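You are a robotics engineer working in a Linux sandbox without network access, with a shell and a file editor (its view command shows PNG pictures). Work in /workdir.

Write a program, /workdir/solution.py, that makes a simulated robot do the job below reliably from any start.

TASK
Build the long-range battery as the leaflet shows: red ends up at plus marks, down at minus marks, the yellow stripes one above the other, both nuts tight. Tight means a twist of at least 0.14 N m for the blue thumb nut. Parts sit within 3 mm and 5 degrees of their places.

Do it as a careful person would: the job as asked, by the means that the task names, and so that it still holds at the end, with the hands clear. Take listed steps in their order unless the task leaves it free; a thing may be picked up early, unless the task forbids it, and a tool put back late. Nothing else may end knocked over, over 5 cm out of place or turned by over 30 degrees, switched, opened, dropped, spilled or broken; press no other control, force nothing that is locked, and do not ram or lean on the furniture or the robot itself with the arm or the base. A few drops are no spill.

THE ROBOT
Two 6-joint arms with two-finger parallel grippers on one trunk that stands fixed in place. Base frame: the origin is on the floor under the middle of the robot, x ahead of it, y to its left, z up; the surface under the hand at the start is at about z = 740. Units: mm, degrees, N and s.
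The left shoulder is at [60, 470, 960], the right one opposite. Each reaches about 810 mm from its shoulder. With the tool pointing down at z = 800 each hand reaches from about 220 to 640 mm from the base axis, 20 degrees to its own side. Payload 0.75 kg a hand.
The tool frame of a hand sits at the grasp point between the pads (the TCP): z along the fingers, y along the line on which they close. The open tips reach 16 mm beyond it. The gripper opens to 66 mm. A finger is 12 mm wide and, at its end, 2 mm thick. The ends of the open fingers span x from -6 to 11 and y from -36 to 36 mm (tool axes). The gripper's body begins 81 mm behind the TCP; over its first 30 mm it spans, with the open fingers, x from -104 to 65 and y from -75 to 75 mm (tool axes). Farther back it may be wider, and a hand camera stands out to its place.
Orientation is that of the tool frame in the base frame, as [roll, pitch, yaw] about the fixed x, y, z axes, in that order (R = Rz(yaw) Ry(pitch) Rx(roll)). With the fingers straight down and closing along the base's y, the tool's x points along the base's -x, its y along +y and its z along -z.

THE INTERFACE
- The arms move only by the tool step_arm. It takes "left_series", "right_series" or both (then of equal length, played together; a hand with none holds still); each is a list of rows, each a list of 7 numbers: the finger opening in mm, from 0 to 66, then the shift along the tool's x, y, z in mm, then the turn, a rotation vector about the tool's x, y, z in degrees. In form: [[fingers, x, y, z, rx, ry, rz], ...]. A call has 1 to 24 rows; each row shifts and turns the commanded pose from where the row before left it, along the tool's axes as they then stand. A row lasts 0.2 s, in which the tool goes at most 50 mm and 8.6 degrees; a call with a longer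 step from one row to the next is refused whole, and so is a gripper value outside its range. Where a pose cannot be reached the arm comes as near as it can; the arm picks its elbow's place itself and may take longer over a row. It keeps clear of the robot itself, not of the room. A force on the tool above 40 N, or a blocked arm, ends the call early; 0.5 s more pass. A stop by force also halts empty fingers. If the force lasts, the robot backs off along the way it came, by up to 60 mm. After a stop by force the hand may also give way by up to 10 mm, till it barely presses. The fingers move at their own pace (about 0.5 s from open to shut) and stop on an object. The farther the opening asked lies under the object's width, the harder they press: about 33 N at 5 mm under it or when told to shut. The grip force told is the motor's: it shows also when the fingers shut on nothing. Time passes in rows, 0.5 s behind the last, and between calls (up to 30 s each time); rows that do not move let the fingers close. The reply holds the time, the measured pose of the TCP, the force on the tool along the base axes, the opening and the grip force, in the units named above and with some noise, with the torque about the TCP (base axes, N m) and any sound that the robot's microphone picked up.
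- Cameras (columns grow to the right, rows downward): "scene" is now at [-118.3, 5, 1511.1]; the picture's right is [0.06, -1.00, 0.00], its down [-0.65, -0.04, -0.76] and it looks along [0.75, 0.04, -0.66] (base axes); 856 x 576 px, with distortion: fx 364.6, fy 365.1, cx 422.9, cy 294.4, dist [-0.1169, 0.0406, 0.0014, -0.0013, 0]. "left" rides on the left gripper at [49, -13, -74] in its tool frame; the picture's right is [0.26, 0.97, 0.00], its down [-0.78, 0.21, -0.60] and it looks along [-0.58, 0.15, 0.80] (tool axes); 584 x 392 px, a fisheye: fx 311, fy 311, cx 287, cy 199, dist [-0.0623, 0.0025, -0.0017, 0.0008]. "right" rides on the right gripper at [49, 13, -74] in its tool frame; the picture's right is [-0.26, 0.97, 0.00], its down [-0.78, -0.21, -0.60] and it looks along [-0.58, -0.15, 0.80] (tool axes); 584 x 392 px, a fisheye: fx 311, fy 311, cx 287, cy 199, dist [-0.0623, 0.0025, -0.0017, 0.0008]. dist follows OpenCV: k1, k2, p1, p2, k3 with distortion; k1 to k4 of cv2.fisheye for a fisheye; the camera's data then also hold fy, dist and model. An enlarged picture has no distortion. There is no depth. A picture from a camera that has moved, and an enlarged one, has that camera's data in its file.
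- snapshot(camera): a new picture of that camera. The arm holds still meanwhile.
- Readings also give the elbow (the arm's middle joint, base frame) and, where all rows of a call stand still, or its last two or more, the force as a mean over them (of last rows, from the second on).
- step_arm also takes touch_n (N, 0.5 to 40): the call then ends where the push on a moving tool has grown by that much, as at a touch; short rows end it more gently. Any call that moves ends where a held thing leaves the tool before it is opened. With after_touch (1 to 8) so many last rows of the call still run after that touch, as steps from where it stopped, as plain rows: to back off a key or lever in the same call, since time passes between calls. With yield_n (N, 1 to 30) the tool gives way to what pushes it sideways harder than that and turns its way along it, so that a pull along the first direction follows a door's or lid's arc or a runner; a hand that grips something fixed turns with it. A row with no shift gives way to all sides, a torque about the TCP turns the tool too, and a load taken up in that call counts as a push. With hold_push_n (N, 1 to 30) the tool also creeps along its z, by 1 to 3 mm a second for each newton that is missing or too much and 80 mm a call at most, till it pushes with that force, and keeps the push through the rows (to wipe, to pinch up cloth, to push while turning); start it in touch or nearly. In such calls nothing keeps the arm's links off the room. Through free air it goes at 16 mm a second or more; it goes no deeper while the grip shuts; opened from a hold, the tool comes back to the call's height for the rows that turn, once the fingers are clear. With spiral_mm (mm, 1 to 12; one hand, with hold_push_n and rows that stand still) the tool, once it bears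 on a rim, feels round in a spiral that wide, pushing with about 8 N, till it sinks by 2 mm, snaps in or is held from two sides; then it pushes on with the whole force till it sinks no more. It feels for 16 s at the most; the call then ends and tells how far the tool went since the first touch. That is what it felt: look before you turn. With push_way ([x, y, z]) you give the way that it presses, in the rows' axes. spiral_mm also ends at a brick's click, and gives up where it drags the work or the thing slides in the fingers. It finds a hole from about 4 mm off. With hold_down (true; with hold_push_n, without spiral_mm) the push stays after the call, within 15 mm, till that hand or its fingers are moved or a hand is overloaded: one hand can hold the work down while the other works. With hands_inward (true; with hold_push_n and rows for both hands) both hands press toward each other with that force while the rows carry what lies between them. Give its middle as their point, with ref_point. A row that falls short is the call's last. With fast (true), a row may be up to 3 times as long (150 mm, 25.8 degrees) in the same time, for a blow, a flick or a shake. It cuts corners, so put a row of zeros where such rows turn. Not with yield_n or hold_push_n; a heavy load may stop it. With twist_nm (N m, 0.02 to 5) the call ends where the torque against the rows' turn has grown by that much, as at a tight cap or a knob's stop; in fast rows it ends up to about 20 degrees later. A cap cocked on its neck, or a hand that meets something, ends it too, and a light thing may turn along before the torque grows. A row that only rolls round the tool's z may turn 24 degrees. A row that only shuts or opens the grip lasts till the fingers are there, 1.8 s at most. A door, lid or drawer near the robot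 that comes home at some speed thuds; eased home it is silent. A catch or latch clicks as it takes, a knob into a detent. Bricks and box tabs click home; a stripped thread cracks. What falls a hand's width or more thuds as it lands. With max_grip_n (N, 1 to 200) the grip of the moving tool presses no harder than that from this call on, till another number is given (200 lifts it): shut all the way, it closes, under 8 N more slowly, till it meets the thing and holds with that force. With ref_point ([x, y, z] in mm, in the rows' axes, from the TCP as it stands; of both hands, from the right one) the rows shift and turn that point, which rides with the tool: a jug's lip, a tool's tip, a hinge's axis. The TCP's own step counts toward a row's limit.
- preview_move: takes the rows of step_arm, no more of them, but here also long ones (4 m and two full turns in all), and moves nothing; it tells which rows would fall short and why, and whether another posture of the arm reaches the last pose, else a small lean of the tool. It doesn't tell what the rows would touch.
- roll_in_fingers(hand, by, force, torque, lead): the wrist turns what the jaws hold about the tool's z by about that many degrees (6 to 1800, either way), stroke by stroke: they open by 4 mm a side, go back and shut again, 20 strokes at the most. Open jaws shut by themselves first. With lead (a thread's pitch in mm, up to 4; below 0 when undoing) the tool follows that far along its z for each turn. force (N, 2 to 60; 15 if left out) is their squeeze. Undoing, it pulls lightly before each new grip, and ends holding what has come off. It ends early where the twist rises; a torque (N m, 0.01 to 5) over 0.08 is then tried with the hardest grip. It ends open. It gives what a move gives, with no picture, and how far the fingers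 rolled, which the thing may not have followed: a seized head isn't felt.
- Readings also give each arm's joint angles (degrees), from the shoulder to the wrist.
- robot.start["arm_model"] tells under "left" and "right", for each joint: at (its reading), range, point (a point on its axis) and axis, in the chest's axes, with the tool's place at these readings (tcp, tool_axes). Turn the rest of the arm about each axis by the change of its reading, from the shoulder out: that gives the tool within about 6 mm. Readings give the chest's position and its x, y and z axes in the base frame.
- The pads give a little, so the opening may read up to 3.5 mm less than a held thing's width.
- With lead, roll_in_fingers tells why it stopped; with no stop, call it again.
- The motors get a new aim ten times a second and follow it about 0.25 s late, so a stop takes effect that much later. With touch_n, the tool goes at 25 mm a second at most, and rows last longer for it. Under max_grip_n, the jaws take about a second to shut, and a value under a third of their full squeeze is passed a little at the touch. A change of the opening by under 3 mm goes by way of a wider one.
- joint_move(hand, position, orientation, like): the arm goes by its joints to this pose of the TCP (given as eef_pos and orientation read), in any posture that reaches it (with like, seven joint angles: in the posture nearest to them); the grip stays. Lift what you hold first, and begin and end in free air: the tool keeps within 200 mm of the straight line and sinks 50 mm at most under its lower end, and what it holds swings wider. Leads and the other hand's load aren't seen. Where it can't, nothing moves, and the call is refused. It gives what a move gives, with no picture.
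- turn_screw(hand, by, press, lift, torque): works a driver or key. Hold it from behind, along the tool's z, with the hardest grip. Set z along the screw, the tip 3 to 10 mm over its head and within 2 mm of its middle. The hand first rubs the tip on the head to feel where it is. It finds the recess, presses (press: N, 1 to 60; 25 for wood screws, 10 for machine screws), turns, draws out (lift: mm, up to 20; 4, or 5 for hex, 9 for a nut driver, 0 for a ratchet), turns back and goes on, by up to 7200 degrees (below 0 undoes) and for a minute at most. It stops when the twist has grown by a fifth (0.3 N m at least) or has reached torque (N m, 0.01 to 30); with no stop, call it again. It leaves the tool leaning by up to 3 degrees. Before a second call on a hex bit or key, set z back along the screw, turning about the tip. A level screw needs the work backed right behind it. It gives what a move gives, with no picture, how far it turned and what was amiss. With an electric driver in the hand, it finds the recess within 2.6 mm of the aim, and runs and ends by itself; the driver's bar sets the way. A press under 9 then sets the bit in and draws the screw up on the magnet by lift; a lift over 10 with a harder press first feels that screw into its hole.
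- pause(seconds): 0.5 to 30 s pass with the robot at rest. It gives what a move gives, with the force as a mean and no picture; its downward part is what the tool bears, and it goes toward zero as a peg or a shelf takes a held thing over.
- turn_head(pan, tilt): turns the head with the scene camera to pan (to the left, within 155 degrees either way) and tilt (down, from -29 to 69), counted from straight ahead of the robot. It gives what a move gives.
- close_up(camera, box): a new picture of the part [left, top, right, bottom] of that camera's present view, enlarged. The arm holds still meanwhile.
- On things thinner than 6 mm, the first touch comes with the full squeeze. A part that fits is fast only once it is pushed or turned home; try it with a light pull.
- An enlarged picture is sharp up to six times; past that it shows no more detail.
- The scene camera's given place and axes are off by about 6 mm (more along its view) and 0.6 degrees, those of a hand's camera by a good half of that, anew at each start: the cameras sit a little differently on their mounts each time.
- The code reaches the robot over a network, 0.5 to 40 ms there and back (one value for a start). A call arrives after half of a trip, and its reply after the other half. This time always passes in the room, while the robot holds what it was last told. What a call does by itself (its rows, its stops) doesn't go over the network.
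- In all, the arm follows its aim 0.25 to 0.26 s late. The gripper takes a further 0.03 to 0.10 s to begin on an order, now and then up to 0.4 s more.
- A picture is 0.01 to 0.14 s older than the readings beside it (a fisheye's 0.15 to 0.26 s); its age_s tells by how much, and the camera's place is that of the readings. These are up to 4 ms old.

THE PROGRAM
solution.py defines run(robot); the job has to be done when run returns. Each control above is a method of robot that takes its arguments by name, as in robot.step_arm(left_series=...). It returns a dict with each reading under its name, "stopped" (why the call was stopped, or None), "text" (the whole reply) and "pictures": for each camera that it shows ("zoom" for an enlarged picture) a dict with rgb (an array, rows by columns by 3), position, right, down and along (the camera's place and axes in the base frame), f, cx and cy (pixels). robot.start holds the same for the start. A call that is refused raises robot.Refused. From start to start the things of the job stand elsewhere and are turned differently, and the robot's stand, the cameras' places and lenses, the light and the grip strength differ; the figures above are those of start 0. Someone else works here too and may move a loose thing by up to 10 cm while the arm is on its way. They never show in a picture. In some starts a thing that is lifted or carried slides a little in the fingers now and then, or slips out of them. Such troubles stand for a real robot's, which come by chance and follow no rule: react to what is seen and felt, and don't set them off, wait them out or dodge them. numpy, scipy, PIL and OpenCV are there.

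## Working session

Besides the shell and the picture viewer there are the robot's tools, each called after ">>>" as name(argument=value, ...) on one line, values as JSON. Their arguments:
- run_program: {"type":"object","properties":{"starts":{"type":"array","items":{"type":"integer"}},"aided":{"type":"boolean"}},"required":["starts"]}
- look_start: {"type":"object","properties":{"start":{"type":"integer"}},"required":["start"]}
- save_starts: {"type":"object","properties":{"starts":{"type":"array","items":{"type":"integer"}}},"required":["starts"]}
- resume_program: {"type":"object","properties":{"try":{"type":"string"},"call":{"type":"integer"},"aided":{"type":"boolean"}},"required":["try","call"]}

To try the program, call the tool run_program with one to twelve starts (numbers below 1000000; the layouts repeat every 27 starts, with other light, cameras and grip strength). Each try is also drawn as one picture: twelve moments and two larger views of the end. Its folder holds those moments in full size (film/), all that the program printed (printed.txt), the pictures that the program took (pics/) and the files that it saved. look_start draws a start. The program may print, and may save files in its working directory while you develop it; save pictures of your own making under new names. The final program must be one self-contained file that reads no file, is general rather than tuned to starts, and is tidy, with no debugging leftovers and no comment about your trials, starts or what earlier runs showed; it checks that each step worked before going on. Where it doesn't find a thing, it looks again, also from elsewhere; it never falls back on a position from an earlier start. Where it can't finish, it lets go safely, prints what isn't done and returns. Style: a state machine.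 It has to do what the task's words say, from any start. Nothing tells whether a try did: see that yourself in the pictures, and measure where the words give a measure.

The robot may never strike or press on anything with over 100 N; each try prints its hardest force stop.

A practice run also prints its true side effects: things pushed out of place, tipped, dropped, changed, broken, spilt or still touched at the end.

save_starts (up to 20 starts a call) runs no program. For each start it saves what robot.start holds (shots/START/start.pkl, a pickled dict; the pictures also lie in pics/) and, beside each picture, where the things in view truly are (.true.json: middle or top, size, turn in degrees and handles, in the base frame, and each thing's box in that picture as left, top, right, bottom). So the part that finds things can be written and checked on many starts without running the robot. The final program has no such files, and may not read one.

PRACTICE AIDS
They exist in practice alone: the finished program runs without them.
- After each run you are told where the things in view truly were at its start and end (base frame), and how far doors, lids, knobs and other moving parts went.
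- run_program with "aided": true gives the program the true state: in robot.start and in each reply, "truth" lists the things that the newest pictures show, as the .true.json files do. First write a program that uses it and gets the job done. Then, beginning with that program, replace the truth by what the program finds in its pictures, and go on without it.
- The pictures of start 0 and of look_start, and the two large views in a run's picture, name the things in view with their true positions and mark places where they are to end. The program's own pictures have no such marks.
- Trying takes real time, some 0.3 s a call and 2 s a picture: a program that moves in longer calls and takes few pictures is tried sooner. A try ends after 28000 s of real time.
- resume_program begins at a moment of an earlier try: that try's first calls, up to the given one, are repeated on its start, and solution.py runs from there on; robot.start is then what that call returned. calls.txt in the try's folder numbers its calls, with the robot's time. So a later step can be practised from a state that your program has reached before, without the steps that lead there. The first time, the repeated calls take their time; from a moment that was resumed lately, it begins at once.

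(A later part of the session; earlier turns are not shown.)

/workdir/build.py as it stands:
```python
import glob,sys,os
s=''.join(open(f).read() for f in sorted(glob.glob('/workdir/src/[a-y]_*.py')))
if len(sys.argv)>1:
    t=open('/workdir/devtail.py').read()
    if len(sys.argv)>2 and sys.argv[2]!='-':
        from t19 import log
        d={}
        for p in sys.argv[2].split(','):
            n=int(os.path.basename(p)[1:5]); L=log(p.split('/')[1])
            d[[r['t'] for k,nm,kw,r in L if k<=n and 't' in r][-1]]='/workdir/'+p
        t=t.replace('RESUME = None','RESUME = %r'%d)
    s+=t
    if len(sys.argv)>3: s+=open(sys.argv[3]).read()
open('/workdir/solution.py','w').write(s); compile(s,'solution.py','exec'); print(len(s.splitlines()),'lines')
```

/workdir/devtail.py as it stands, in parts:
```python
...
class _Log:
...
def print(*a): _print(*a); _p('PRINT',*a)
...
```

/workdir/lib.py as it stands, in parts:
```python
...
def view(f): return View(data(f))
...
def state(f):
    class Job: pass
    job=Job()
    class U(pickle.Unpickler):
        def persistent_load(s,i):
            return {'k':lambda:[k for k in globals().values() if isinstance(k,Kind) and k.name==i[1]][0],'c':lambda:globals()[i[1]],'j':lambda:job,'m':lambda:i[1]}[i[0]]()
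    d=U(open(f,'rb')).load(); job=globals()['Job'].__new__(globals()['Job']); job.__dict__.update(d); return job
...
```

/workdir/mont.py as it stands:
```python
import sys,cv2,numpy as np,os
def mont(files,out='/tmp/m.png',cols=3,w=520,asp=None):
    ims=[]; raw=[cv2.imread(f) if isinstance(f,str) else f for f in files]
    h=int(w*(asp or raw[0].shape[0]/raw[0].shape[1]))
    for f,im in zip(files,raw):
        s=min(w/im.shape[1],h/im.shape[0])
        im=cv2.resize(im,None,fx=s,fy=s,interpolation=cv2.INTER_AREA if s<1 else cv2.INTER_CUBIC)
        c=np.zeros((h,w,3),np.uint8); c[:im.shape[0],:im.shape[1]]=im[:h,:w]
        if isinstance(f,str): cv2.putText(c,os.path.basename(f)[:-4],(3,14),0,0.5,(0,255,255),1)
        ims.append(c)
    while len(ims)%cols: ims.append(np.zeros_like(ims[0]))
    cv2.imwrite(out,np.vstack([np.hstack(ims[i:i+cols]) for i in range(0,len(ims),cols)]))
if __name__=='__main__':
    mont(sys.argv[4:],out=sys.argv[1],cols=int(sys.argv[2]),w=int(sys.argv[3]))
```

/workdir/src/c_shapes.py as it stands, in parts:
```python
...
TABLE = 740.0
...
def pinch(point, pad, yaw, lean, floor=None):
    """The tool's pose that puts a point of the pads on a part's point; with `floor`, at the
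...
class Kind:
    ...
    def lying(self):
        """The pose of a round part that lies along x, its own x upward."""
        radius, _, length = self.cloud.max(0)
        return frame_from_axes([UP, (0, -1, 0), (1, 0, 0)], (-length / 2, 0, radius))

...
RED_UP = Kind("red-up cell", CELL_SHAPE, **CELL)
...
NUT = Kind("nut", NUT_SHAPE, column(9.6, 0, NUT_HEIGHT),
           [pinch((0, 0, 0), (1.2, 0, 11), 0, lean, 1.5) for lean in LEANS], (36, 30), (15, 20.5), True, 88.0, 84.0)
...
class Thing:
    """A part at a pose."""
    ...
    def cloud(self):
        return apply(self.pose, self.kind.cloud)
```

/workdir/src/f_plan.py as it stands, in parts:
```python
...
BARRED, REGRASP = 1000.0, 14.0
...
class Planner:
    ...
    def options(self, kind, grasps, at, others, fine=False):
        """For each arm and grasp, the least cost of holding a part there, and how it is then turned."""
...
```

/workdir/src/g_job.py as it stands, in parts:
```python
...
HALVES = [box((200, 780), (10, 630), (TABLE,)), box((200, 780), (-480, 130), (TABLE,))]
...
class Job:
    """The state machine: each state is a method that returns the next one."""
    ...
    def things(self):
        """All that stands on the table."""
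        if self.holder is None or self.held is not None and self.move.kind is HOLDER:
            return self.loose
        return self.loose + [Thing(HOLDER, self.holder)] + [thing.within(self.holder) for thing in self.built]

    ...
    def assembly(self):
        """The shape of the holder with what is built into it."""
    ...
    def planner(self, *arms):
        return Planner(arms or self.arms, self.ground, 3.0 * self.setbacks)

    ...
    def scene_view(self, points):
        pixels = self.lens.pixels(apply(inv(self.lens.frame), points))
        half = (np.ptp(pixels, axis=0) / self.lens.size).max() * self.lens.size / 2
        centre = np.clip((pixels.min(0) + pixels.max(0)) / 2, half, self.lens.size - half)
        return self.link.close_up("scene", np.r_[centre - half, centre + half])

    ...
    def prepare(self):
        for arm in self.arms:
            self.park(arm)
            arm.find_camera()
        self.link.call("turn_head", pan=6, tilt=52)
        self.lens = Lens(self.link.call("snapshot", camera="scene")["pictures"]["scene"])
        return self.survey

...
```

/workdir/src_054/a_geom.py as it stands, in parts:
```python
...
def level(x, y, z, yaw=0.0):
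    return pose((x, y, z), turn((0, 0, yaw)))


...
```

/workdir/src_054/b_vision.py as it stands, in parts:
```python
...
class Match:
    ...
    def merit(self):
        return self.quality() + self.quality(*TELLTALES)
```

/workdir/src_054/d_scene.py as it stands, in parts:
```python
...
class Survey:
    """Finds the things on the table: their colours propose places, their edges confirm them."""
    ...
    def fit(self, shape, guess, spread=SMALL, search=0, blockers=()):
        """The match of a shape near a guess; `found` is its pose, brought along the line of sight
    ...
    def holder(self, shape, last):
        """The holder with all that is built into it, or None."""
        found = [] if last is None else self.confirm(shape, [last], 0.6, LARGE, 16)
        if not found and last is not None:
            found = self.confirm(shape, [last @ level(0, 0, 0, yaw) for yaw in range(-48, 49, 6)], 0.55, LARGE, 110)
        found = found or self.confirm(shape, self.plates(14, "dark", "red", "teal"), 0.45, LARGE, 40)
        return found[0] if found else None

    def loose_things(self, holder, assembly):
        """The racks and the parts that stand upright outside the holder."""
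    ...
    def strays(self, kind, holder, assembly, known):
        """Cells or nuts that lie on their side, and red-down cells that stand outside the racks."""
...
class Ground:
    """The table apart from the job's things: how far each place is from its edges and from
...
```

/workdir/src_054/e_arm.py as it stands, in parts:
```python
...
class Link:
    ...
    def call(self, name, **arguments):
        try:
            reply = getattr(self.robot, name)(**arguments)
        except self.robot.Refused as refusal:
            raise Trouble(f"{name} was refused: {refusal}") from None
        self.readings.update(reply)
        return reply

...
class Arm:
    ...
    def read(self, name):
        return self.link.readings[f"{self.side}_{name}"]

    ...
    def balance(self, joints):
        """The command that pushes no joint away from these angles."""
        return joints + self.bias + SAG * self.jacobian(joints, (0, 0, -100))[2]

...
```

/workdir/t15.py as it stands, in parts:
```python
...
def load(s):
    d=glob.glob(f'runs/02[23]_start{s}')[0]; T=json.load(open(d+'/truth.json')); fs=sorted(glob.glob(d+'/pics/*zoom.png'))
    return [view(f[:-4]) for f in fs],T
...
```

```bash
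cd /workdir && cat > t48.py <<'EOF'
from lib import *
j=state(sorted(glob.glob('runs/051_start0/s*_choose.pkl'))[3])
sv=Survey([view('runs/054_start43/pics/222_zoom'),view('runs/054_start43/pics/223_zoom')])
j.built=[]
h=sv.holder(j.assembly(),None)
loose=sv.loose_things(h,j.assembly()); loose+=sv.strays(RED_UP,h,j.assembly(),loose)
j.holder=h; j.loose=loose
j.ground=Ground(sv,[t for t in j.things() if t.kind is not NUT],None)
print(j.ground.backdrop[:,0].min(), j.ground.backdrop[:,1].min(), j.ground.backdrop[:,1].max())
P=j.planner()
def cw(kind,depth,leans):
    length=kind.cloud[:,2].max()
    return np.array([pinch((0, 0, share * length), (3, 0, depth), 0, way * lean) for share in (0.3,0.5,0.7) for way in (-1, 1) for lean in leans])
for kind in (RED_UP,NUT):
  for leans in (range(54,127,12),range(42,139,12),range(30,151,12)):
    print(kind.name,leans)
    for x in range(680,559,-40):
        row=''
        for y in range(180,-181,-60):
            ok=0
            for yaw in range(0,360,40):
                at=level(x,y,TABLE,yaw)@kind.lying()
                c=min([P.options(kind,kind.grasps,at,[])[0].min()]+[P.options(kind,cw(kind,d,leans),at,[])[0].min() for d in (11.5,13.5)])
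                ok+=c<BARRED
            row+=' %d'%ok
        print(x,row)
EOF
timeout 500 python3 t48.py
```

```text
547.0 -500.0 668.0
red-up cell range(54, 127, 12)
680  5 2 0 0 0 3 6
640  8 6 3 0 3 6 9
600  9 9 6 6 7 9 9
560  9 9 9 9 9 9 9
red-up cell range(42, 139, 12)
680  5 3 0 0 1 4 6
640  8 6 3 0 3 6 9
600  9 9 6 6 7 9 9
560  9 9 9 9 9 9 9
red-up cell range(30, 151, 12)
680  5 3 0 0 1 4 6
640  8 6 3 0 3 6 9
600  9 9 6 6 7 9 9
560  9 9 9 9 9 9 9
nut range(54, 127, 12)
680  4 2 0 0 0 2 4
640  8 4 2 0 2 4 9
600  9 9 4 0 4 9 9
560  9 9 9 7 9 9 9
nut range(42, 139, 12)
680  4 2 0 0 0 2 4
640  8 4 3 0 3 4 9
600  9 9 4 5 5 9 9
560  9 9 9 8 9 9 9
nut range(30, 151, 12)
680  4 2 0 0 0 2 4
640  8 4 3 0 3 4 9
600  9 9 4 5 5 9 9
560  9 9 9 8 9 9 9
```

```bash
cd /workdir && python3 build.py && awk 'length>120' solution.py | wc -l
```

```text
1893 lines
0
```

>>> run_program(starts=[43])

```text
start 43: the program ran to its end; ended at 1305 s after 952 calls; force stops 0; side effects: none; picture: runs/055_start43/film.png
truly, at the start (base frame, mm): cell holder middle [575.0, -76.0, 784.0], turned 134.0 degrees; teal cell middle [412.0, -119.0, 775.0], turned 17.0 degrees; teal cell middle [418.0, -37.0, 780.0], turned -84.0 degrees; teal cell middle [651.0, 339.0, 775.0], turned 12.0 degrees; teal cell middle [409.0, 47.0, 780.0], turned -84.0 degrees; teal cell middle [596.0, 151.0, 775.0], turned 144.0 degrees; teal cell middle [464.0, 142.0, 780.0], turned -123.0 degrees; contact lid middle [408.0, 500.0, 751.0], turned -55.0 degrees; blue thumb nut middle [476.0, -187.0, 747.0], turned -117.0 degrees; blue thumb nut middle [575.0, -205.0, 747.0], turned 6.0 degrees; cell rack middle [413.0, 5.0, 750.0], turned -84.0 degrees; cell rack middle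 [487.0, 178.0, 750.0], turned -123.0 degrees
truly, at the end (base frame, mm): cell holder middle [285.0, -73.0, 784.0], turned 32.0 degrees; teal cell middle [294.0, -41.0, 779.0], turned -25.0 degrees; teal cell middle [276.0, -104.0, 779.0], turned -163.0 degrees; teal cell middle [252.0, -67.0, 779.0], turned -91.0 degrees; teal cell middle [318.0, -77.0, 779.0], turned -179.0 degrees; teal cell middle [296.0, -91.0, 779.0], turned 55.0 degrees; teal cell middle [273.0, -54.0, 779.0], turned 131.0 degrees; contact lid middle [285.0, -72.0, 825.0], turned 32.0 degrees; blue thumb nut middle [239.0, -91.0, 827.0], turned -4.0 degrees; blue thumb nut middle [322.0, -39.0, 827.0], turned 44.0 degrees; flight stack plate middle [453.0, -648.0, 751.0], turned -87.0 degrees; blue motor arm middle [455.0, -731.0, 760.0], turned 4.0 degrees; red motor arm middle [450.0, -803.0, 760.0], turned 2.0 degrees; cell rack middle [486.0, 178.0, 750.0], turned -123.0 degrees
red-up cell built in
red-up cell built in
red-up cell built in
red-down cell built in
red-down cell built in
red-down cell built in
lid built in
nut built in
nut run down by 2049 degrees
nut built in
nut run down by 2049 degrees
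nut tightened with up to 0.20 N m
nut tightened with up to 0.19 N m
the battery is built
```

>>> save_starts(starts=[43])

```text
shots/43: start.pkl, pics/000_scene.true.json, pics/000_right.true.json, pics/000_left.true.json
```

```bash
cd /workdir && cp solution.py solution_055.py && rm -rf src_055 && cp -r src src_055 && sed -n '214,228p' runs/054_start43/calls.txt; cat devtail.py
```

```text
214 342.3 s close_up
215 352.8 s joint_move
216 353.8 s pause
217 353.8 s close_up
218 354.8 s step_arm
219 358.4 s step_arm
220 359.1 s joint_move
221 364.2 s step_arm
222 364.3 s close_up
223 364.3 s close_up
224 375.7 s joint_move
225 376.8 s pause
226 376.8 s close_up
227 377.8 s step_arm
228 381.5 s step_arm


# ---- development harness
import pickle, os, time, glob
np.set_printoptions(precision=1, suppress=True, linewidth=220)
RESUME = None
class _Log:
    def __init__(s, robot): s.r=robot; s.n=0; s.Refused=robot.Refused; s.start=robot.start; s.f=open('log.pkl','wb')
    def __getattr__(s, name):
        f=getattr(s.r,name)
        def g(**kw):
            r=f(**kw); s.n+=1
            pickle.dump((s.n,name,kw,{k:v for k,v in r.items() if k!='pictures'}),s.f); s.f.flush()
            if r.get('stopped') or r.get('sound'): _p('!!',name,(r.get('stopped') or '')[:90],r.get('sound') or '')
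            return r
        return g
_out=open('dev.txt','w'); _J=[None]
def _p(*a):
    j=_J[0]; _print(f"#{j.link.robot.n} t{j.link.readings.get('t',0):.0f}",*a,file=_out,flush=True)
_print=print
def print(*a): _print(*a); _p('PRINT',*a)
def _overlay(m):
    im=np.ascontiguousarray((255*(m.view.rgb[...,::-1].clip(0,255)/255.)**0.7).astype(np.uint8))
    if len(m.good):
        for p,g in zip(m.edges.pixels,m.good): cv2.circle(im,(int(p[0]+.5),int(p[1]+.5)),1,(0,255,0) if g else (0,0,255),-1)
    return im
_locate=Arm.locate
def _loc(self,view,shape,guesses,spread,search=0.0,blockers=()):
    import sys
    m=_locate(self,view,shape,guesses,spread,search,blockers); who=sys._getframe(1).f_code.co_name; d=inv(guesses[0])@m.found
    _p(' see',who,f'q{m.quality():.2f} n{len(m.good)} s{search:.0f}',m.found[:3,3],'d',(m.found-guesses[0])[:3,3],turn_of(d[:3,:3]))
    cv2.imwrite(f'o{self.link.robot.n:03d}_{who}.jpg',_overlay(m)); return m
Arm.locate=_loc
def _wrap(cls,name,show):
    f=getattr(cls,name)
    def g(self,*a,**k):
        n=_J[0].link.robot.n; r=f(self,*a,**k); show(self,r,a,k,_J[0].link.robot.n-n); return r
    g.__name__=name; setattr(cls,name,g)
_wrap(Arm,'aim',lambda s,r,a,k,n:_p(f'  aim {r:.1f} calls {n} elbow {s.joints[2]:.0f}',s.bias.round(2).tolist()))
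_wrap(Arm,'dip',lambda s,r,a,k,n:_p(f'  dip {r:.1f}'))
_wrap(Arm,'calibrate',lambda s,r,a,k,n:_p('  cal',s.error))
_wrap(Arm,'find_camera',lambda s,r,a,k,n:_p('  mount',n,s.mount[:3,3]))
_wrap(Arm,'grip',lambda s,r,a,k,n:a[0]==0 and _p('  grip',r,'at',s.tool[:3,3]))
_wrap(Arm,'spin',lambda s,r,a,k,n:k and _p('  spin',r,f'{s.joints[5]:.0f}','Mz',s.read('moment')[2],'g',s.read('grip_width'),'trim',_J[0].trim[:3].round(2).tolist(),'yaw',round(yaw_of(_J[0].frame),1)))
_wrap(Arm,'twist',lambda s,r,a,k,n:_p('  twist',r,'g',s.read('grip_width')))
def _miss(j):
    pad,tool=j.over_nut(); return j.arm.tool[:3,:3].T@(apply(tool,pad)-apply(j.arm.tool,pad))
_wrap(Job,'follow_holder',lambda s,r,a,k,n:_p('   miss' if s.arm.opening else '   held',_miss(s),'st',s.stroke,'trim',s.trim[:3].round(2).tolist(),'holder',s.frame[:2,3],round(yaw_of(s.frame),1)))
_wrap(Job,'sight_holder',lambda s,r,a,k,n:a[0]==6 and _p('   parts',[round(float(r.quality(f'part {i}')),2) for i in range(len(s.built))],'yaw',round(yaw_of(s.frame),1)))
def _dump(job,name):
    link=job.link; job.link=None
    for a in job.arms: a.link=None
    class P(pickle.Pickler):
        def persistent_id(s,o):
            if isinstance(o,Kind): return ('k',o.name)
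            if isinstance(o,type) and o.__name__ in globals() and o.__module__==Job.__module__: return ('c',o.__name__)
            if o is job: return ('j','')
            if getattr(o,'__self__',None) is job: return ('m',o.__name__)
    try: P(open(f's{link.robot.n:04d}_{name}.pkl','wb')).dump(dict(job.__dict__))
    except Exception as e: _print('dump',e)
    job.link=link
    for a in job.arms: a.link=link
def _load(job,f):
    class U(pickle.Unpickler):
        def persistent_load(s,i):
            return {'k':lambda:[k for k in globals().values() if isinstance(k,Kind) and k.name==i[1]][0],'c':lambda:globals()[i[1]],'j':lambda:job,'m':lambda:getattr(job,i[1])}[i[0]]()
    job.helper=job.stood=None; job.stroke=-160.; job.slipped=0.; job.__dict__.update(U(open(f,'rb')).load())
def _state(name):
    f=getattr(Job,name)
    def g(self):
        _p('STATE',name,self.arm.side); _dump(self,name); r=f(self)
        if name in('survey','search'): _p('  holder',self.holder[:2,3],round(yaw_of(self.holder)),[(t.kind.name[:5],*t.pose[:2,3].round().astype(int).tolist()) for t in self.loose])
        if name=='choose' and r.__name__ in('fetch','carry','calibrate'):
            m=self.move; _p('  move',m.kind.name,m.arm.side,f'c{m.cost:.0f}',m.source[:3,3],m.arm.solve(m.source@m.grasp).round(),'->',m.target[:3,3],m.arm.solve(m.target@m.grasp).round(),None if m.place is None else m.place[:2,3])
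        return r
    g.__name__=name; setattr(Job,name,g)
for _n in 'prepare survey choose calibrate fetch carry set_down insert start_nut steady reach_nut run_down tighten inspect recover give_up search review'.split():
    if hasattr(Job,_n): _state(_n)
def run(robot):
    global RESUME
    robot=_Log(robot)
    if RESUME:
        RESUME=RESUME[min(RESUME,key=lambda t:abs(t-robot.start['t']))]
        job=Job.__new__(Job); _J[0]=job; _load(job,RESUME); job.link=Link(robot)
        for a in job.arms: a.link=job.link
        job.link.call('pause',seconds=.5); job.prepare=getattr(job,os.path.basename(RESUME)[6:-4])
    else: job=Job(robot); _J[0]=job
    job.run()
```

```bash
cd /workdir && cat > x43.py <<'EOF'

def run(robot):
    now = dict(robot.start)
    robot = _Log(robot)
    robot.start = pickle.load(open('/workdir/shots/43/start.pkl', 'rb'))
    job = Job(robot); _J[0] = job
    job.link.call('pause', seconds=.5)
    for arm in job.arms:
        arm.opening = arm.read('grip_width'); arm.command = arm.joints; arm.centre = arm.balance(arm.joints)
    job.prepare()
    sv = Survey([job.scene_view(half) for half in HALVES]); best = None
    for combo in itertools.combinations(job.order[0][1], 2):
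        job.built = [Thing(RED_UP, place) for place in combo]
        h = sv.holder(job.assembly(), None)
        if h is None: continue
        q = sv.fit(job.assembly(), h).merit()
        if best is None or q > best[0]: best = (q, h, job.built)
    q, job.holder, job.built = best; job.approved = job.holder
    state = job.survey
    for _ in range(30):
        if len(job.built) == 3 or job.setbacks > 4: break
        try: state = state()
        except Trouble as t:
            print(state.__name__, t); job.setbacks += 1; state = job.recover
EOF
python3 build.py dev - x43.py
```

```text
2005 lines
```

>>> resume_program(try="054_start43", call=221)

```text
start 43: the program ran to its end; ended at 884 s after 401 calls; force stops 0; side effects: lr cell2 is still touched; picture: runs/057_start43/film.png
truly, at the start (base frame, mm): cell holder middle [575.0, -76.0, 784.0], turned 134.0 degrees; teal cell middle [412.0, -119.0, 775.0], turned 17.0 degrees; teal cell middle [418.0, -37.0, 780.0], turned -84.0 degrees; teal cell middle [651.0, 339.0, 775.0], turned 12.0 degrees; teal cell middle [409.0, 47.0, 780.0], turned -84.0 degrees; teal cell middle [596.0, 151.0, 775.0], turned 144.0 degrees; teal cell middle [464.0, 142.0, 780.0], turned -123.0 degrees; contact lid middle [408.0, 500.0, 751.0], turned -55.0 degrees; blue thumb nut middle [476.0, -187.0, 747.0], turned -117.0 degrees; blue thumb nut middle [575.0, -205.0, 747.0], turned 6.0 degrees; cell rack middle [413.0, 5.0, 750.0], turned -84.0 degrees; cell rack middle [487.0, 178.0, 750.0], turned -123.0 degrees
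truly, at the end (base frame, mm): cell holder middle [298.0, -41.0, 784.0], turned 91.0 degrees; teal cell middle [276.0, -16.0, 779.0], turned 32.0 degrees; teal cell middle [418.0, -37.0, 780.0], turned -84.0 degrees; teal cell middle [276.0, 503.0, 961.0], turned -40.0 degrees; teal cell middle [409.0, 47.0, 780.0], turned -84.0 degrees; teal cell middle [320.0, -40.0, 779.0], turned 111.0 degrees; teal cell middle [464.0, 142.0, 780.0], turned -123.0 degrees; contact lid middle [408.0, 500.0, 751.0], turned -55.0 degrees; blue thumb nut middle [476.0, -187.0, 747.0], turned -117.0 degrees; blue thumb nut middle [575.0, -205.0, 747.0], turned 6.0 degrees; flight stack plate middle [453.0, -648.0, 751.0], turned -87.0 degrees; blue motor arm middle [455.0, -731.0, 760.0], turned 4.0 degrees; red motor arm middle [450.0, -803.0, 760.0], turned 2.0 degrees; cell rack middle [487.0, 178.0, 750.0], turned -123.0 degrees
insert the red-up cell does not go in
insert the red-up cell does not go in
insert the red-up cell does not go in
insert the red-up cell rests 9 mm off its seat
```

```bash
cd /workdir && cut -c1-190 runs/057_start43/dev.txt | head -120
```

```text
#1 t365 STATE prepare left
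#4 t368   mount 3 [ 48.1 -11.5 -76.3]
#7 t370   mount 3 [ 48.3  13.  -69.4]
#11 t372 STATE survey left
#13 t372   holder [287.5 -51.4] 91 [('rack', 480, 168), ('rack', 404, -5), ('lid', 403, 492), ('red-d', 458, 133), ('red-d', 409, -48), ('red-d', 401, 37), ('nut', 466, -200), ('nut', 567, -
#13 t372 STATE choose left
#13 t372   move red-up cell left c44 [645.8 334.1 750.5] [ -8.  64.  52.   0.  48. -91.] -> [415.  350.  750.5] [-16.  45.  91.  -0.  44. -16.] None
#13 t372 STATE calibrate left
#18 t389  see calibrate q0.62 n467 s55 [286.2 -54.7 742.8] d [-1.3 -3.3  2.8] [2.7 3.3 1.9]
#18 t389   cal [ -0.9   0.2   0.1   3.6   1.5   0.9  -7.4 -12.9   0.1   0.1  -0.1]
#21 t395  see calibrate q0.93 n493 s15 [286.  -50.9 740. ] d [-1.5  0.5 -0. ] [ 0.1 -0.2 -0.1]
#21 t395   cal [ -1.2   0.3  -0.3   3.6   2.    0.6  -4.1 -11.6  -2.1   0.   -0.1]
#25 t404  see calibrate q0.91 n458 s15 [286.9 -51.3 739.4] d [-0.6  0.1 -0.6] [-0.2  0.1  0.1]
#25 t404   cal [-1.5  0.5 -0.5  3.5  2.   0.4 -1.5 -9.8 -0.8  0.1 -0.2]
#29 t414 STATE choose left
#29 t414   move red-up cell left c44 [645.8 334.1 750.5] [ -6.  64.  53.  -4.  46. -90.] -> [415.  350.  750.5] [-14.  44.  92.  -4.  42. -15.] None
#29 t414 STATE fetch left
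#33 t422  see <genexpr> q0.96 n153 s30 [643.6 332.9 750.4] d [-2.1 -1.3 -0.1] [-0.1 -0.7 -0. ]
#33 t422  see <genexpr> q0.92 n153 s30 [643.6 332.9 749.7] d [-2.1 -1.2 -0.8] [ 0.1 -1.3 -0. ]
#36 t425  see <genexpr> q0.96 n214 s12 [643.7 332.9 750.2] d [ 0.1  0.  -0.2] [-0.1  0.2 -0. ]
#36 t425  see <genexpr> q0.96 n214 s12 [643.7 332.9 750.2] d [ 0.1  0.  -0.2] [-0.1  0.3 -0. ]
#38 t429   grip 20.1 at [646.6 382.7 761.1]
#39 t431 STATE carry left
#44 t437  see sight_load q0.82 n296 s6 [415.5 348.6 794.4] d [-0.2  0.   0.3] [-0.6  0.3  0. ]
#44 t437 STATE set_down left
#49 t444 STATE survey left
#54 t449   holder [287.5 -51.4] 91 [('rack', 480, 168), ('rack', 404, -5), ('lid', 403, 492), ('red-d', 458, 133), ('red-d', 409, -48), ('red-d', 401, 37), ('nut', 466, -200), ('nut', 567, -
#54 t449 STATE choose left
#54 t449   move red-up cell left c12 [417.6 350.6 750.5] [-10.  69.  50. -10.  92. -10.] -> [265.7 -76.6 745.1] [ -85.   67.   54.   58.   69. -116.] [-25.  22.]
#54 t449 STATE fetch left
#58 t458  see <genexpr> q0.84 n157 s30 [415.3 348.7 748.3] d [-2.3 -1.9 -2.2] [-0.4 -0.2  0. ]
#58 t458  see <genexpr> q0.84 n148 s30 [415.2 348.7 751.5] d [-2.4 -1.9  1. ] [-0.4  1.3  0. ]
#61 t460  see <genexpr> q0.83 n218 s12 [415.9 348.6 751.3] d [ 0.6 -0.1  2.9] [0.1 0.8 0. ]
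#61 t460  see <genexpr> q0.83 n218 s12 [415.8 348.6 751.3] d [ 0.5 -0.2  2.9] [0. 1. 0.]
#63 t464   grip 20.1 at [484.5 347.9 756.7]
#64 t466 STATE carry left
#69 t473  see sight_load q0.81 n304 s6 [266.1 -78.5 865. ] d [ 1.1 -0.9  0.4] [-0.7 -1.1 -0. ]
#69 t473 STATE insert left
#71 t474  see sight_holder q0.85 n692 s25 [287.1 -51.5 739.9] d [-0.3 -0.1 -0.1] [-0.  -0.   0.2]
#74 t477  see sight_holder q0.89 n821 s8 [286.9 -51.4 740. ] d [-0.2  0.1  0.1] [-0.1 -0.1  0. ]
#78 t481  see sight_holder q0.94 n686 s0 [287.2 -51.4 739.7] d [ 0.2  0.  -0.3] [ 0.  0. -0.]
#85 t490   aim 1.1 calls 7 elbow 54 [0.03, -0.13, -0.01, -0.04, -0.14, -0.2]
#87 t491  see sight_holder q0.95 n689 s0 [287.1 -51.5 739.5] d [-0.1 -0.2 -0.3] [ 0.  0. -0.]
#87 t491   aim 0.1 calls 0 elbow 54 [0.03, -0.13, -0.01, -0.04, -0.14, -0.2]
#88 t492   dip 17.6
#91 t494  see sight_load q0.73 n303 s6 [266.4 -84.  793.2] d [ 0.   0.1 -0. ] [ 0.1  0.  -0.1]
#94 t497  see sight_holder q0.95 n745 s0 [287.5 -51.4 739.8] d [0.4 0.1 0.3] [-0.1 -0.   0.1]
#106 t516   aim 1.2 calls 12 elbow 53 [0.03, -0.01, -0.01, -0.04, -0.14, -0.2]
#108 t516  see sight_holder q0.94 n745 s0 [287.4 -51.3 739.9] d [-0.1  0.1  0.1] [ 0.1 -0.  -0. ]
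#120 t535   aim 2.7 calls 12 elbow 52 [0.03, -0.01, -0.01, -0.04, -0.14, -0.2]
#122 t536  see sight_holder q0.94 n572 s0 [287.3 -51.6 739.7] d [-0.  -0.2 -0.2] [-0.  0.  0.]
#134 t555   aim 5.8 calls 12 elbow 51 [0.03, -0.01, -0.01, -0.04, -0.14, -0.2]
#135 t557   dip 16.9
#138 t559  see sight_load q0.61 n302 s6 [264.8 -90.9 790.3] d [-0.   0.3 -0. ] [ 0.3  0.1 -0. ]
#141 t561  see sight_holder q0.94 n739 s0 [287.1 -51.5 739.8] d [-0.2  0.1  0.1] [0. 0. 0.]
#153 t580   aim 1.1 calls 12 elbow 53 [0.03, -0.01, -0.0, -0.04, -0.14, -0.21]
#155 t581  see sight_holder q0.94 n731 s0 [287.4 -51.4 739.8] d [ 0.2  0.1 -0. ] [ 0. -0. -0.]
#167 t600   aim 1.7 calls 12 elbow 53 [0.03, -0.01, -0.0, -0.04, -0.14, -0.21]
#169 t601  see sight_holder q0.94 n716 s0 [287.3 -51.5 739.8] d [-0.1 -0.2  0.1] [-0.  -0.   0.1]
#181 t620   aim 1.3 calls 12 elbow 53 [0.03, -0.01, -0.0, -0.04, -0.14, -0.21]
#182 t621   dip 17.3
#185 t623  see sight_load q0.72 n304 s6 [264.7 -85.7 789.5] d [-0.   0.1  0. ] [ 0.1 -0.  -0. ]
#188 t626  see sight_holder q0.95 n750 s0 [287.4 -51.4 739.6] d [ 0.1  0.1 -0.3] [-0.1 -0.  -0.1]
#200 t645   aim 1.9 calls 12 elbow 54 [0.03, -0.01, -0.0, -0.04, -0.07, -0.14]
#202 t646  see sight_holder q0.94 n725 s0 [287.3 -51.3 739.9] d [-0.1  0.1  0.3] [ 0.1 -0.   0. ]
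#214 t664   aim 2.2 calls 12 elbow 54 [0.03, -0.01, -0.0, -0.04, -0.07, -0.14]
#216 t666  see sight_holder q0.94 n721 s0 [287.3 -51.3 739.8] d [-0.  -0.  -0.1] [-0.1  0.   0. ]
#228 t684   aim 2.6 calls 12 elbow 54 [0.03, -0.01, -0.0, -0.04, -0.07, -0.14]
#229 t686   dip 16.9
#232 t688  see sight_load q0.65 n302 s6 [268.7 -81.3 789.8] d [-0.1  0.1 -0. ] [0.1 0.  0. ]
#232 t688 PRINT insert the red-up cell does not go in
#232 t688 STATE recover left
#233 t691 STATE survey left
#239 t699   holder [287.5 -51.5] 91 [('rack', 480, 168), ('rack', 404, -5), ('lid', 403, 492), ('red-d', 458, 133), ('red-d', 409, -48), ('red-d', 401, 37), ('nut', 466, -200), ('nut', 567, 
#239 t699 STATE choose left
#239 t699   move red-up cell left c11 [250.1 494.1 946.8] [ 11.  -9. 113.  -4.  74.   2.] -> [265.7 -76.7 745.1] [ -85.   67.   54.   57.   69. -115.] [-25.  22.]
#239 t699 STATE carry left
#244 t710  see sight_load q0.80 n281 s6 [266.9 -78.7 860.4] d [ 3.2  0.  -5.5] [ 0.1 -2.7 -0. ]
#244 t710 STATE insert left
#246 t711  see sight_holder q0.82 n688 s25 [287.  -51.5 739.8] d [-0.5 -0.1 -0.2] [-0.  -0.1  0.1]
#249 t714  see sight_holder q0.87 n819 s8 [287.3 -51.4 739.9] d [0.3 0.1 0.1] [-0.1 -0.1  0.1]
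#253 t718  see sight_holder q0.93 n690 s0 [287.5 -51.5 739.8] d [ 0.2 -0.1 -0.2] [-0. -0.  0.]
#262 t729   aim 1.2 calls 9 elbow 54 [-0.01, -0.08, -0.03, -0.12, -0.03, -0.08]
#264 t730  see sight_holder q0.94 n684 s0 [287.5 -51.4 739.8] d [-0.1  0.1  0. ] [ 0. -0. -0.]
#264 t730   aim 0.3 calls 0 elbow 54 [-0.01, -0.08, -0.03, -0.12, -0.03, -0.08]
#265 t732   dip 6.8
#268 t734  see sight_load q0.69 n304 s6 [266.4 -76.  769.1] d [-0.4 -0.1  0. ] [-0.1  0.2 -0. ]
#271 t736  see sight_holder q0.94 n705 s0 [287.5 -51.3 739.8] d [ 0.   0.1 -0. ] [-0.  -0.   0.1]
#271 t736   aim 0.5 calls 0 elbow 53 [-0.01, -0.08, -0.03, -0.12, -0.03, -0.08]
#272 t738   dip 7.0
#275 t740  see sight_load q0.69 n305 s6 [266.8 -75.  769.5] d [ 0.  0. -0.] [ 0.  0. -0.]
#278 t742  see sight_holder q0.94 n701 s0 [287.7 -51.5 739.7] d [ 0.2 -0.2 -0.1] [ 0.   0.  -0.1]
#284 t749   aim 0.7 calls 6 elbow 53 [-0.01, -0.08, -0.03, -0.12, -0.07, -0.04]
#285 t751   dip 7.0
#288 t753  see sight_load q0.69 n304 s6 [266.9 -76.4 769.7] d [-0. -0.  0.] [-0. -0. -0.]
#291 t756  see sight_holder q0.94 n690 s0 [287.3 -51.3 739.8] d [-0.4  0.1  0.1] [ 0.1 -0.   0. ]
#293 t758   aim 1.0 calls 2 elbow 54 [-0.01, -0.08, -0.03, -0.12, -0.04, -0.04]
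#295 t759  see sight_holder q0.93 n701 s0 [287.5 -51.7 739.9] d [ 0.3 -0.3  0.1] [-0.1  0.  -0. ]
#295 t759   aim 0.4 calls 0 elbow 54 [-0.01, -0.08, -0.03, -0.12, -0.04, -0.04]
#296 t761   dip 6.8
#299 t763  see sight_load q0.69 n305 s6 [266.4 -76.5 770.1] d [ 0.1 -0.  -0. ] [-0. -0. -0.]
#299 t763 PRINT insert the red-up cell does not go in
#299 t763 STATE recover left
#300 t765 STATE survey left
#306 t773   holder [287.5 -51.5] 91 [('rack', 480, 168), ('rack', 404, -5), ('lid', 403, 492), ('red-d', 458, 133), ('red-d', 409, -48), ('red-d', 401, 37), ('nut', 466, -200), ('nut', 567, 
#306 t773 STATE choose left
#306 t773   move red-up cell left c15 [244.  493.1 940.3] [ 11.  -9. 113.  -4.  74.   2.] -> [265.7 -76.6 745.1] [ -84.   65.   54.   54.   68. -113.] [-25.  22.]
#306 t773 STATE carry left
#311 t784  see sight_load q0.80 n302 s6 [264.6 -79.1 865.4] d [ 0.1  0.1 -0. ] [ 0.1  0.  -0. ]
#311 t784 STATE insert left
#313 t786  see sight_holder q0.82 n657 s25 [287.1 -51.7 740.1] d [-0.4 -0.2  0.1] [-0.1 -0.1  0.1]
#316 t789  see sight_holder q0.87 n819 s8 [287.3 -51.7 740. ] d [ 0.2 -0.1 -0.1] [-0.1 -0.   0. ]
#320 t793  see sight_holder q0.94 n694 s0 [287.4 -51.5 739.8] d [ 0.   0.3 -0.2] [ 0.  -0.   0.1]
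#322 t795   aim 1.2 calls 2 elbow 54 [-0.01, -0.18, -0.01, -0.1, -0.09, -0.1]
#324 t796  see sight_holder q0.94 n682 s0 [287.5 -51.4 739.7] d [ 0.2  0.  -0.1] [0. 0. 0.]
#324 t796   aim 0.4 calls 0 elbow 54 [-0.01, -0.18, -0.01, -0.1, -0.09, -0.1]
#325 t798   dip 6.9
#328 t800  see sight_load q0.69 n304 s6 [265.3 -76.2 770.6] d [-0.2 -0.1  0.1] [-0.1  0.  -0. ]
#331 t802  see sight_holder q0.94 n708 s0 [287.2 -51.4 739.9] d [-0.3  0.1  0.2] [-0.  -0.1  0.1]
#332 t804   aim 2.2 calls 1 elbow 54 [-0.01, -0.18, -0.01, -0.1, -0.09, -0.04]
```

```bash
cd /workdir && cut -c1-170 runs/057_start43/dev.txt | sed -n '121,170p'; cd runs/057_start43; python3 ../../mont.py /tmp/m.png 3 560 o069_sight_load.jpg o087_sight_holder.jpg o091_sight_load.jpg o134_sight_holder.jpg o264_sight_holder.jpg o268_sight_load.jpg o271_sight_holder.jpg 2>&1 | tail -1; ls film; ls o1[23]*
```

```text
#334 t805  see sight_holder q0.94 n691 s0 [287.5 -51.5 739.9] d [ 0.3 -0.1 -0. ] [ 0.  0. -0.]
#334 t805   aim 0.2 calls 0 elbow 54 [-0.01, -0.18, -0.01, -0.1, -0.09, -0.04]
#335 t806   dip 6.9
#338 t808  see sight_load q0.69 n296 s6 [265.3 -75.9 767.4] d [-0.5 -0.1 -2.6] [-0.1  0.5  0. ]
#341 t811  see sight_holder q0.94 n702 s0 [287.3 -51.6 739.6] d [-0.2 -0.2 -0.3] [ 0.   0.  -0.1]
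#346 t817   aim 1.0 calls 5 elbow 53 [-0.01, -0.18, -0.01, -0.1, -0.09, -0.04]
#347 t818   dip 5.3
#350 t820  see sight_load q0.68 n306 s6 [266.  -76.3 769.2] d [0.1 0.  0. ] [ 0.  -0.1 -0. ]
#353 t823  see sight_holder q0.94 n701 s0 [287.5 -51.3 739.8] d [0.2 0.4 0.2] [-0.1 -0.  -0. ]
#361 t832   aim 1.7 calls 8 elbow 54 [-0.01, -0.18, -0.01, -0.1, -0.1, -0.04]
#363 t834  see sight_holder q0.94 n714 s0 [287.5 -51.6 739.7] d [-0.1 -0.3 -0.1] [0.1 0.  0.1]
#364 t835   aim 0.7 calls 1 elbow 53 [-0.01, -0.18, -0.01, -0.1, -0.1, -0.04]
#365 t836   dip 5.3
#368 t838  see sight_load q0.70 n306 s6 [265.9 -75.6 767.5] d [ 0. -0. -0.] [-0.  0. -0.]
#368 t838 PRINT insert the red-up cell does not go in
#368 t838 STATE recover left
#369 t841 STATE survey left
#375 t849   holder [287.5 -51.5] 91 [('rack', 404, -5), ('rack', 480, 168), ('lid', 403, 492), ('red-d', 409, -48), ('red-d', 401, 37), ('red-d', 458, 133), ('nut', 466, 
#375 t849 STATE choose left
#375 t849   move red-up cell left c12 [241.  492.9 940. ] [ 11.  -9. 113.  -4.  74.   2.] -> [265.7 -76.7 745.1] [ -84.   65.   54.   55.   68. -113.] [-25.  22.]
#375 t849 STATE carry left
#380 t860  see sight_load q0.95 n294 s6 [265.3 -77.2 861.1] d [ 1.  0. -4.] [ 0.  -0.6  0. ]
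#380 t860 STATE insert left
#382 t862  see sight_holder q0.88 n697 s25 [287.4 -51.5 740.1] d [-0.1 -0.   0.1] [-0.1 -0.1  0.2]
#385 t864  see sight_holder q0.88 n806 s8 [286.9 -51.5 740. ] d [-0.5  0.1 -0.2] [ 0.  0. -0.]
#389 t869  see sight_holder q0.94 n722 s0 [287.4 -51.4 740. ] d [0.5 0.1 0. ] [-0.1 -0.1  0.1]
#390 t870   aim 1.1 calls 1 elbow 54 [0.0, -0.08, -0.25, -0.13, 0.04, -0.06]
#392 t871  see sight_holder q0.93 n720 s0 [287.4 -51.7 739.8] d [-0.  -0.4 -0.2] [-0.   0.1  0. ]
#392 t871   aim 0.2 calls 0 elbow 54 [0.0, -0.08, -0.25, -0.13, 0.04, -0.06]
#393 t873   dip 1.6
#394 t874 PRINT insert the red-up cell rests 9 mm off its seat
#394 t874 STATE recover left
#395 t876 STATE survey left
#401 t884   holder [287.4 -49.9] 90 [('rack', 404, -5), ('rack', 480, 168), ('lid', 403, 492), ('red-d', 409, -48), ('red-d', 401, 37), ('red-d', 458, 133), ('nut', 466, 
#401 t884 STATE choose left
#401 t884   move red-up cell left c11 [243.4 491.1 940.3] [ 11.  -9. 112.  -4.  74.   2.] -> [265.4 -74.9 745.1] [ -83.   56.   71.   64.   52. -113.] [-25.  22.]
AttributeError: 'NoneType' object has no attribute 'shape'
00_0s.png
01_56s.png
02_83s.png
03_134s.png
04_167s.png
05_234s.png
06_293s.png
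07_394s.png
08_493s.png
09_677s.png
10_791s.png
11_884s.png
o122_sight_holder.jpg
o138_sight_load.jpg
```

View /workdir/runs/057_start43/film.png

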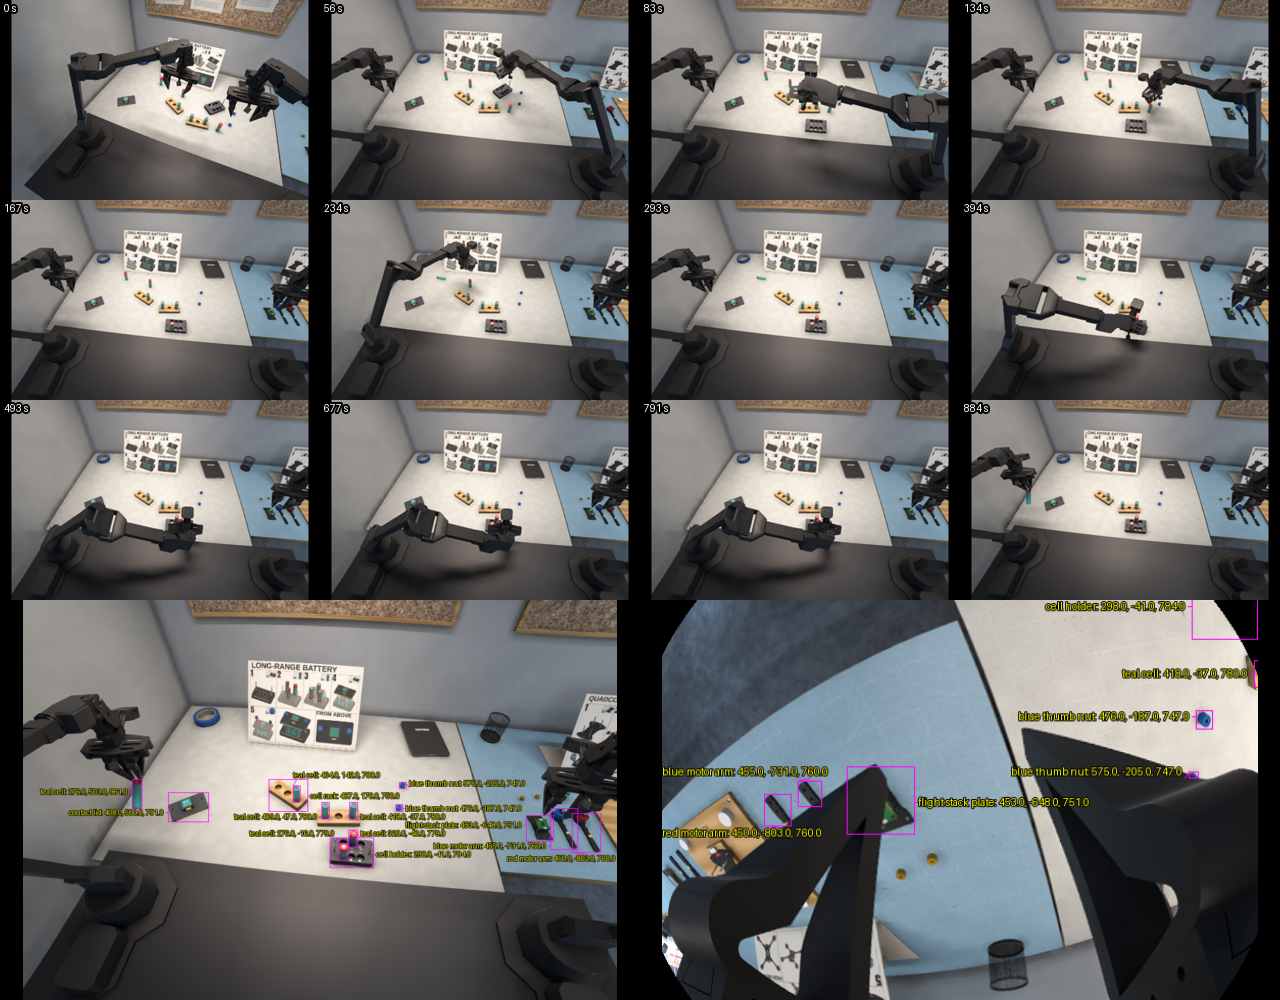

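```bash
cd /workdir && cat > t49.py <<'EOF'
from lib import *
f=open('runs/057_start43/log.pkl','rb'); L=[]
while True:
    try: L.append(pickle.load(f))
    except EOFError: break
for n,name,kw,r in L:
    if n in (72,75,76,79,85,88,89,135,262,265,266,390,393,394):
        print(n,name,r.get('left_eef_pos'),r.get('left_orientation'),r.get('left_wrist_force'),r.get('left_moment'),r.get('left_joint angles'),r.get('left_elbow'))
        t=r['text']; print('    ',[l for l in t.split('\n') if not l.startswith(('left_','right_','chest','head','t:'))])
EOF
python3 t49.py | cut -c1-420; cd runs/057_start43; python3 ../../mont.py /tmp/m.png 2 800 film/08_493s.png film/10_791s.png o087_sight_holder.jpg o091_sight_load.jpg
```

```text
72 step_arm [268.0, -62.3, 883.3] [-178.8, 51.5, -176.6] [-0.2, 3.2, 1.5] [0.03, -0.03, -0.12] [84.5, 47.5, 0.0, 64.3, -54.4, 73.9, 106.2] [85.1, 210.0, 1118.9]
     ["left joints allow a turn about the tool's z of: [280.0, -60.0]"]
75 step_arm [267.3, -63.8, 837.5] [-178.3, 51.9, -176.0] [0.8, -2.1, 1.3] [0.05, 0.03, 0.02] [84.7, 52.3, 0.0, 64.6, -56.0, 71.3, 111.2] [85.2, 197.1, 1095.9]
     ["left joints allow a turn about the tool's z of: [50.0, -50.0]"]
76 step_arm [266.6, -65.3, 831.6] [-177.1, 51.6, -175.1] [-0.7, 3.7, 5.3] [0.04, 0.39, -0.19] [84.7, 52.8, 0.0, 64.6, -56.1, 70.4, 112.3] [85.0, 195.9, 1094.1]
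     ["left joints allow a turn about the tool's z of: [0.0, -30.0]"]
79 step_arm [268.9, -65.6, 832.6] [-176.5, 51.7, -174.3] [-0.4, 2.1, -0.7] [-0.01, 0.03, -0.12] [84.5, 52.8, 0.0, 64.5, -56.2, 70.4, 112.6] [86.0, 196.1, 1094.1]
     ["left joints allow a turn about the tool's z of: [60.0, -50.0]"]
85 step_arm [267.0, -65.9, 831.8] [-176.6, 51.9, -174.7] [-0.6, 2.9, 4.4] [-0.07, 0.47, 0.15] [84.7, 52.8, 0.0, 64.7, -56.5, 70.3, 112.7] [85.1, 196.2, 1094.1]
     ["left joints allow a turn about the tool's z of: [0.0, -30.0]"]
88 step_arm [267.0, -65.5, 831.9] [-176.8, 52.0, -174.6] [-1.0, 8.2, 5.8] [-0.18, 0.45, -0.11] [84.7, 52.9, 0.0, 64.6, -56.5, 70.6, 112.7] [85.0, 196.0, 1093.0]
     ["left hand out of reach, approached as far as the arm can: row 2 (row 2: the arm would meet the robot's body; short by 5.0 mm and 0.0 degrees)", "left joints allow a turn about the tool's z of: [0.0, -30.0]"]
89 step_arm [267.5, -68.0, 853.7] [-174.4, 51.9, -172.5] [1.7, -8.0, -3.9] [-0.09, 0.05, -0.05] [84.7, 50.7, 0.0, 64.5, -56.1, 71.2, 112.0] [85.1, 201.1, 1104.1]
     ["left joints allow a turn about the tool's z of: [280.0, -60.0]"]
135 step_arm [266.4, -73.4, 831.5] [-174.6, 51.6, -172.8] [-0.1, 4.7, 3.6] [-0.08, 0.43, -0.14] [84.8, 54.0, 0.0, 62.4, -56.2, 70.4, 112.9] [85.0, 194.1, 1088.1]
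     ["left joints allow a turn about the tool's z of: [40.0, -30.0]"]
262 step_arm [267.3, -64.9, 833.4] [-176.3, 49.2, -174.0] [-0.7, 1.8, -1.0] [-0.05, 0.02, 0.01] [84.1, 51.8, 0.0, 64.8, -53.7, 69.5, 111.3] [88.0, 199.0, 1098.9]
     ["left joints allow a turn about the tool's z of: [150.0, -60.0]"]
265 step_arm [267.2, -63.7, 827.7] [-177.2, 49.3, -174.7] [-1.9, 4.3, 3.8] [0.05, 0.43, -0.18] [84.1, 52.5, 0.0, 64.8, -53.8, 69.6, 111.3] [87.9, 197.0, 1095.1]
     ["left joints allow a turn about the tool's z of: [0.0, -30.0]"]
266 step_arm [267.6, -62.8, 835.7] [-177.7, 49.5, -174.9] [1.1, -2.3, -4.0] [-0.09, 0.0, -0.07] [84.1, 51.8, 0.0, 64.7, -53.6, 70.4, 110.4] [88.0, 198.8, 1099.1]
     ["left joints allow a turn about the tool's z of: [280.0, -60.0]"]
390 step_arm [267.1, -65.2, 840.2] [-176.5, 49.2, -174.4] [-0.9, 0.3, -1.0] [0.02, 0.04, 0.09] [84.1, 51.1, 0.0, 64.9, -53.5, 69.8, 110.4] [88.0, 200.9, 1101.9]
     ["left joints allow a turn about the tool's z of: [280.0, -60.0]"]
393 step_arm [266.4, -63.2, 829.0] [-178.0, 49.2, -175.6] [-0.7, 3.6, 2.6] [0.0, 0.02, -0.03] [84.2, 52.3, 0.0, 64.8, -53.6, 69.8, 110.6] [87.9, 197.9, 1096.0]
     ["left joints allow a turn about the tool's z of: [40.0, -40.0]"]
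394 step_arm [266.7, -64.0, 827.6] [-177.7, 49.4, -175.4] [-1.9, 5.7, 5.5] [0.07, 0.52, -0.22] [84.2, 52.5, 0.0, 64.8, -53.8, 69.6, 110.9] [88.2, 197.1, 1095.2]
     ["left hand out of reach, approached as far as the arm can: row 3 (row 3: the arm would meet the robot's body; short by 4.0 mm and 0.0 degrees)", "left joints allow a turn about the tool's z of: [0.0, -30.0]"]
```

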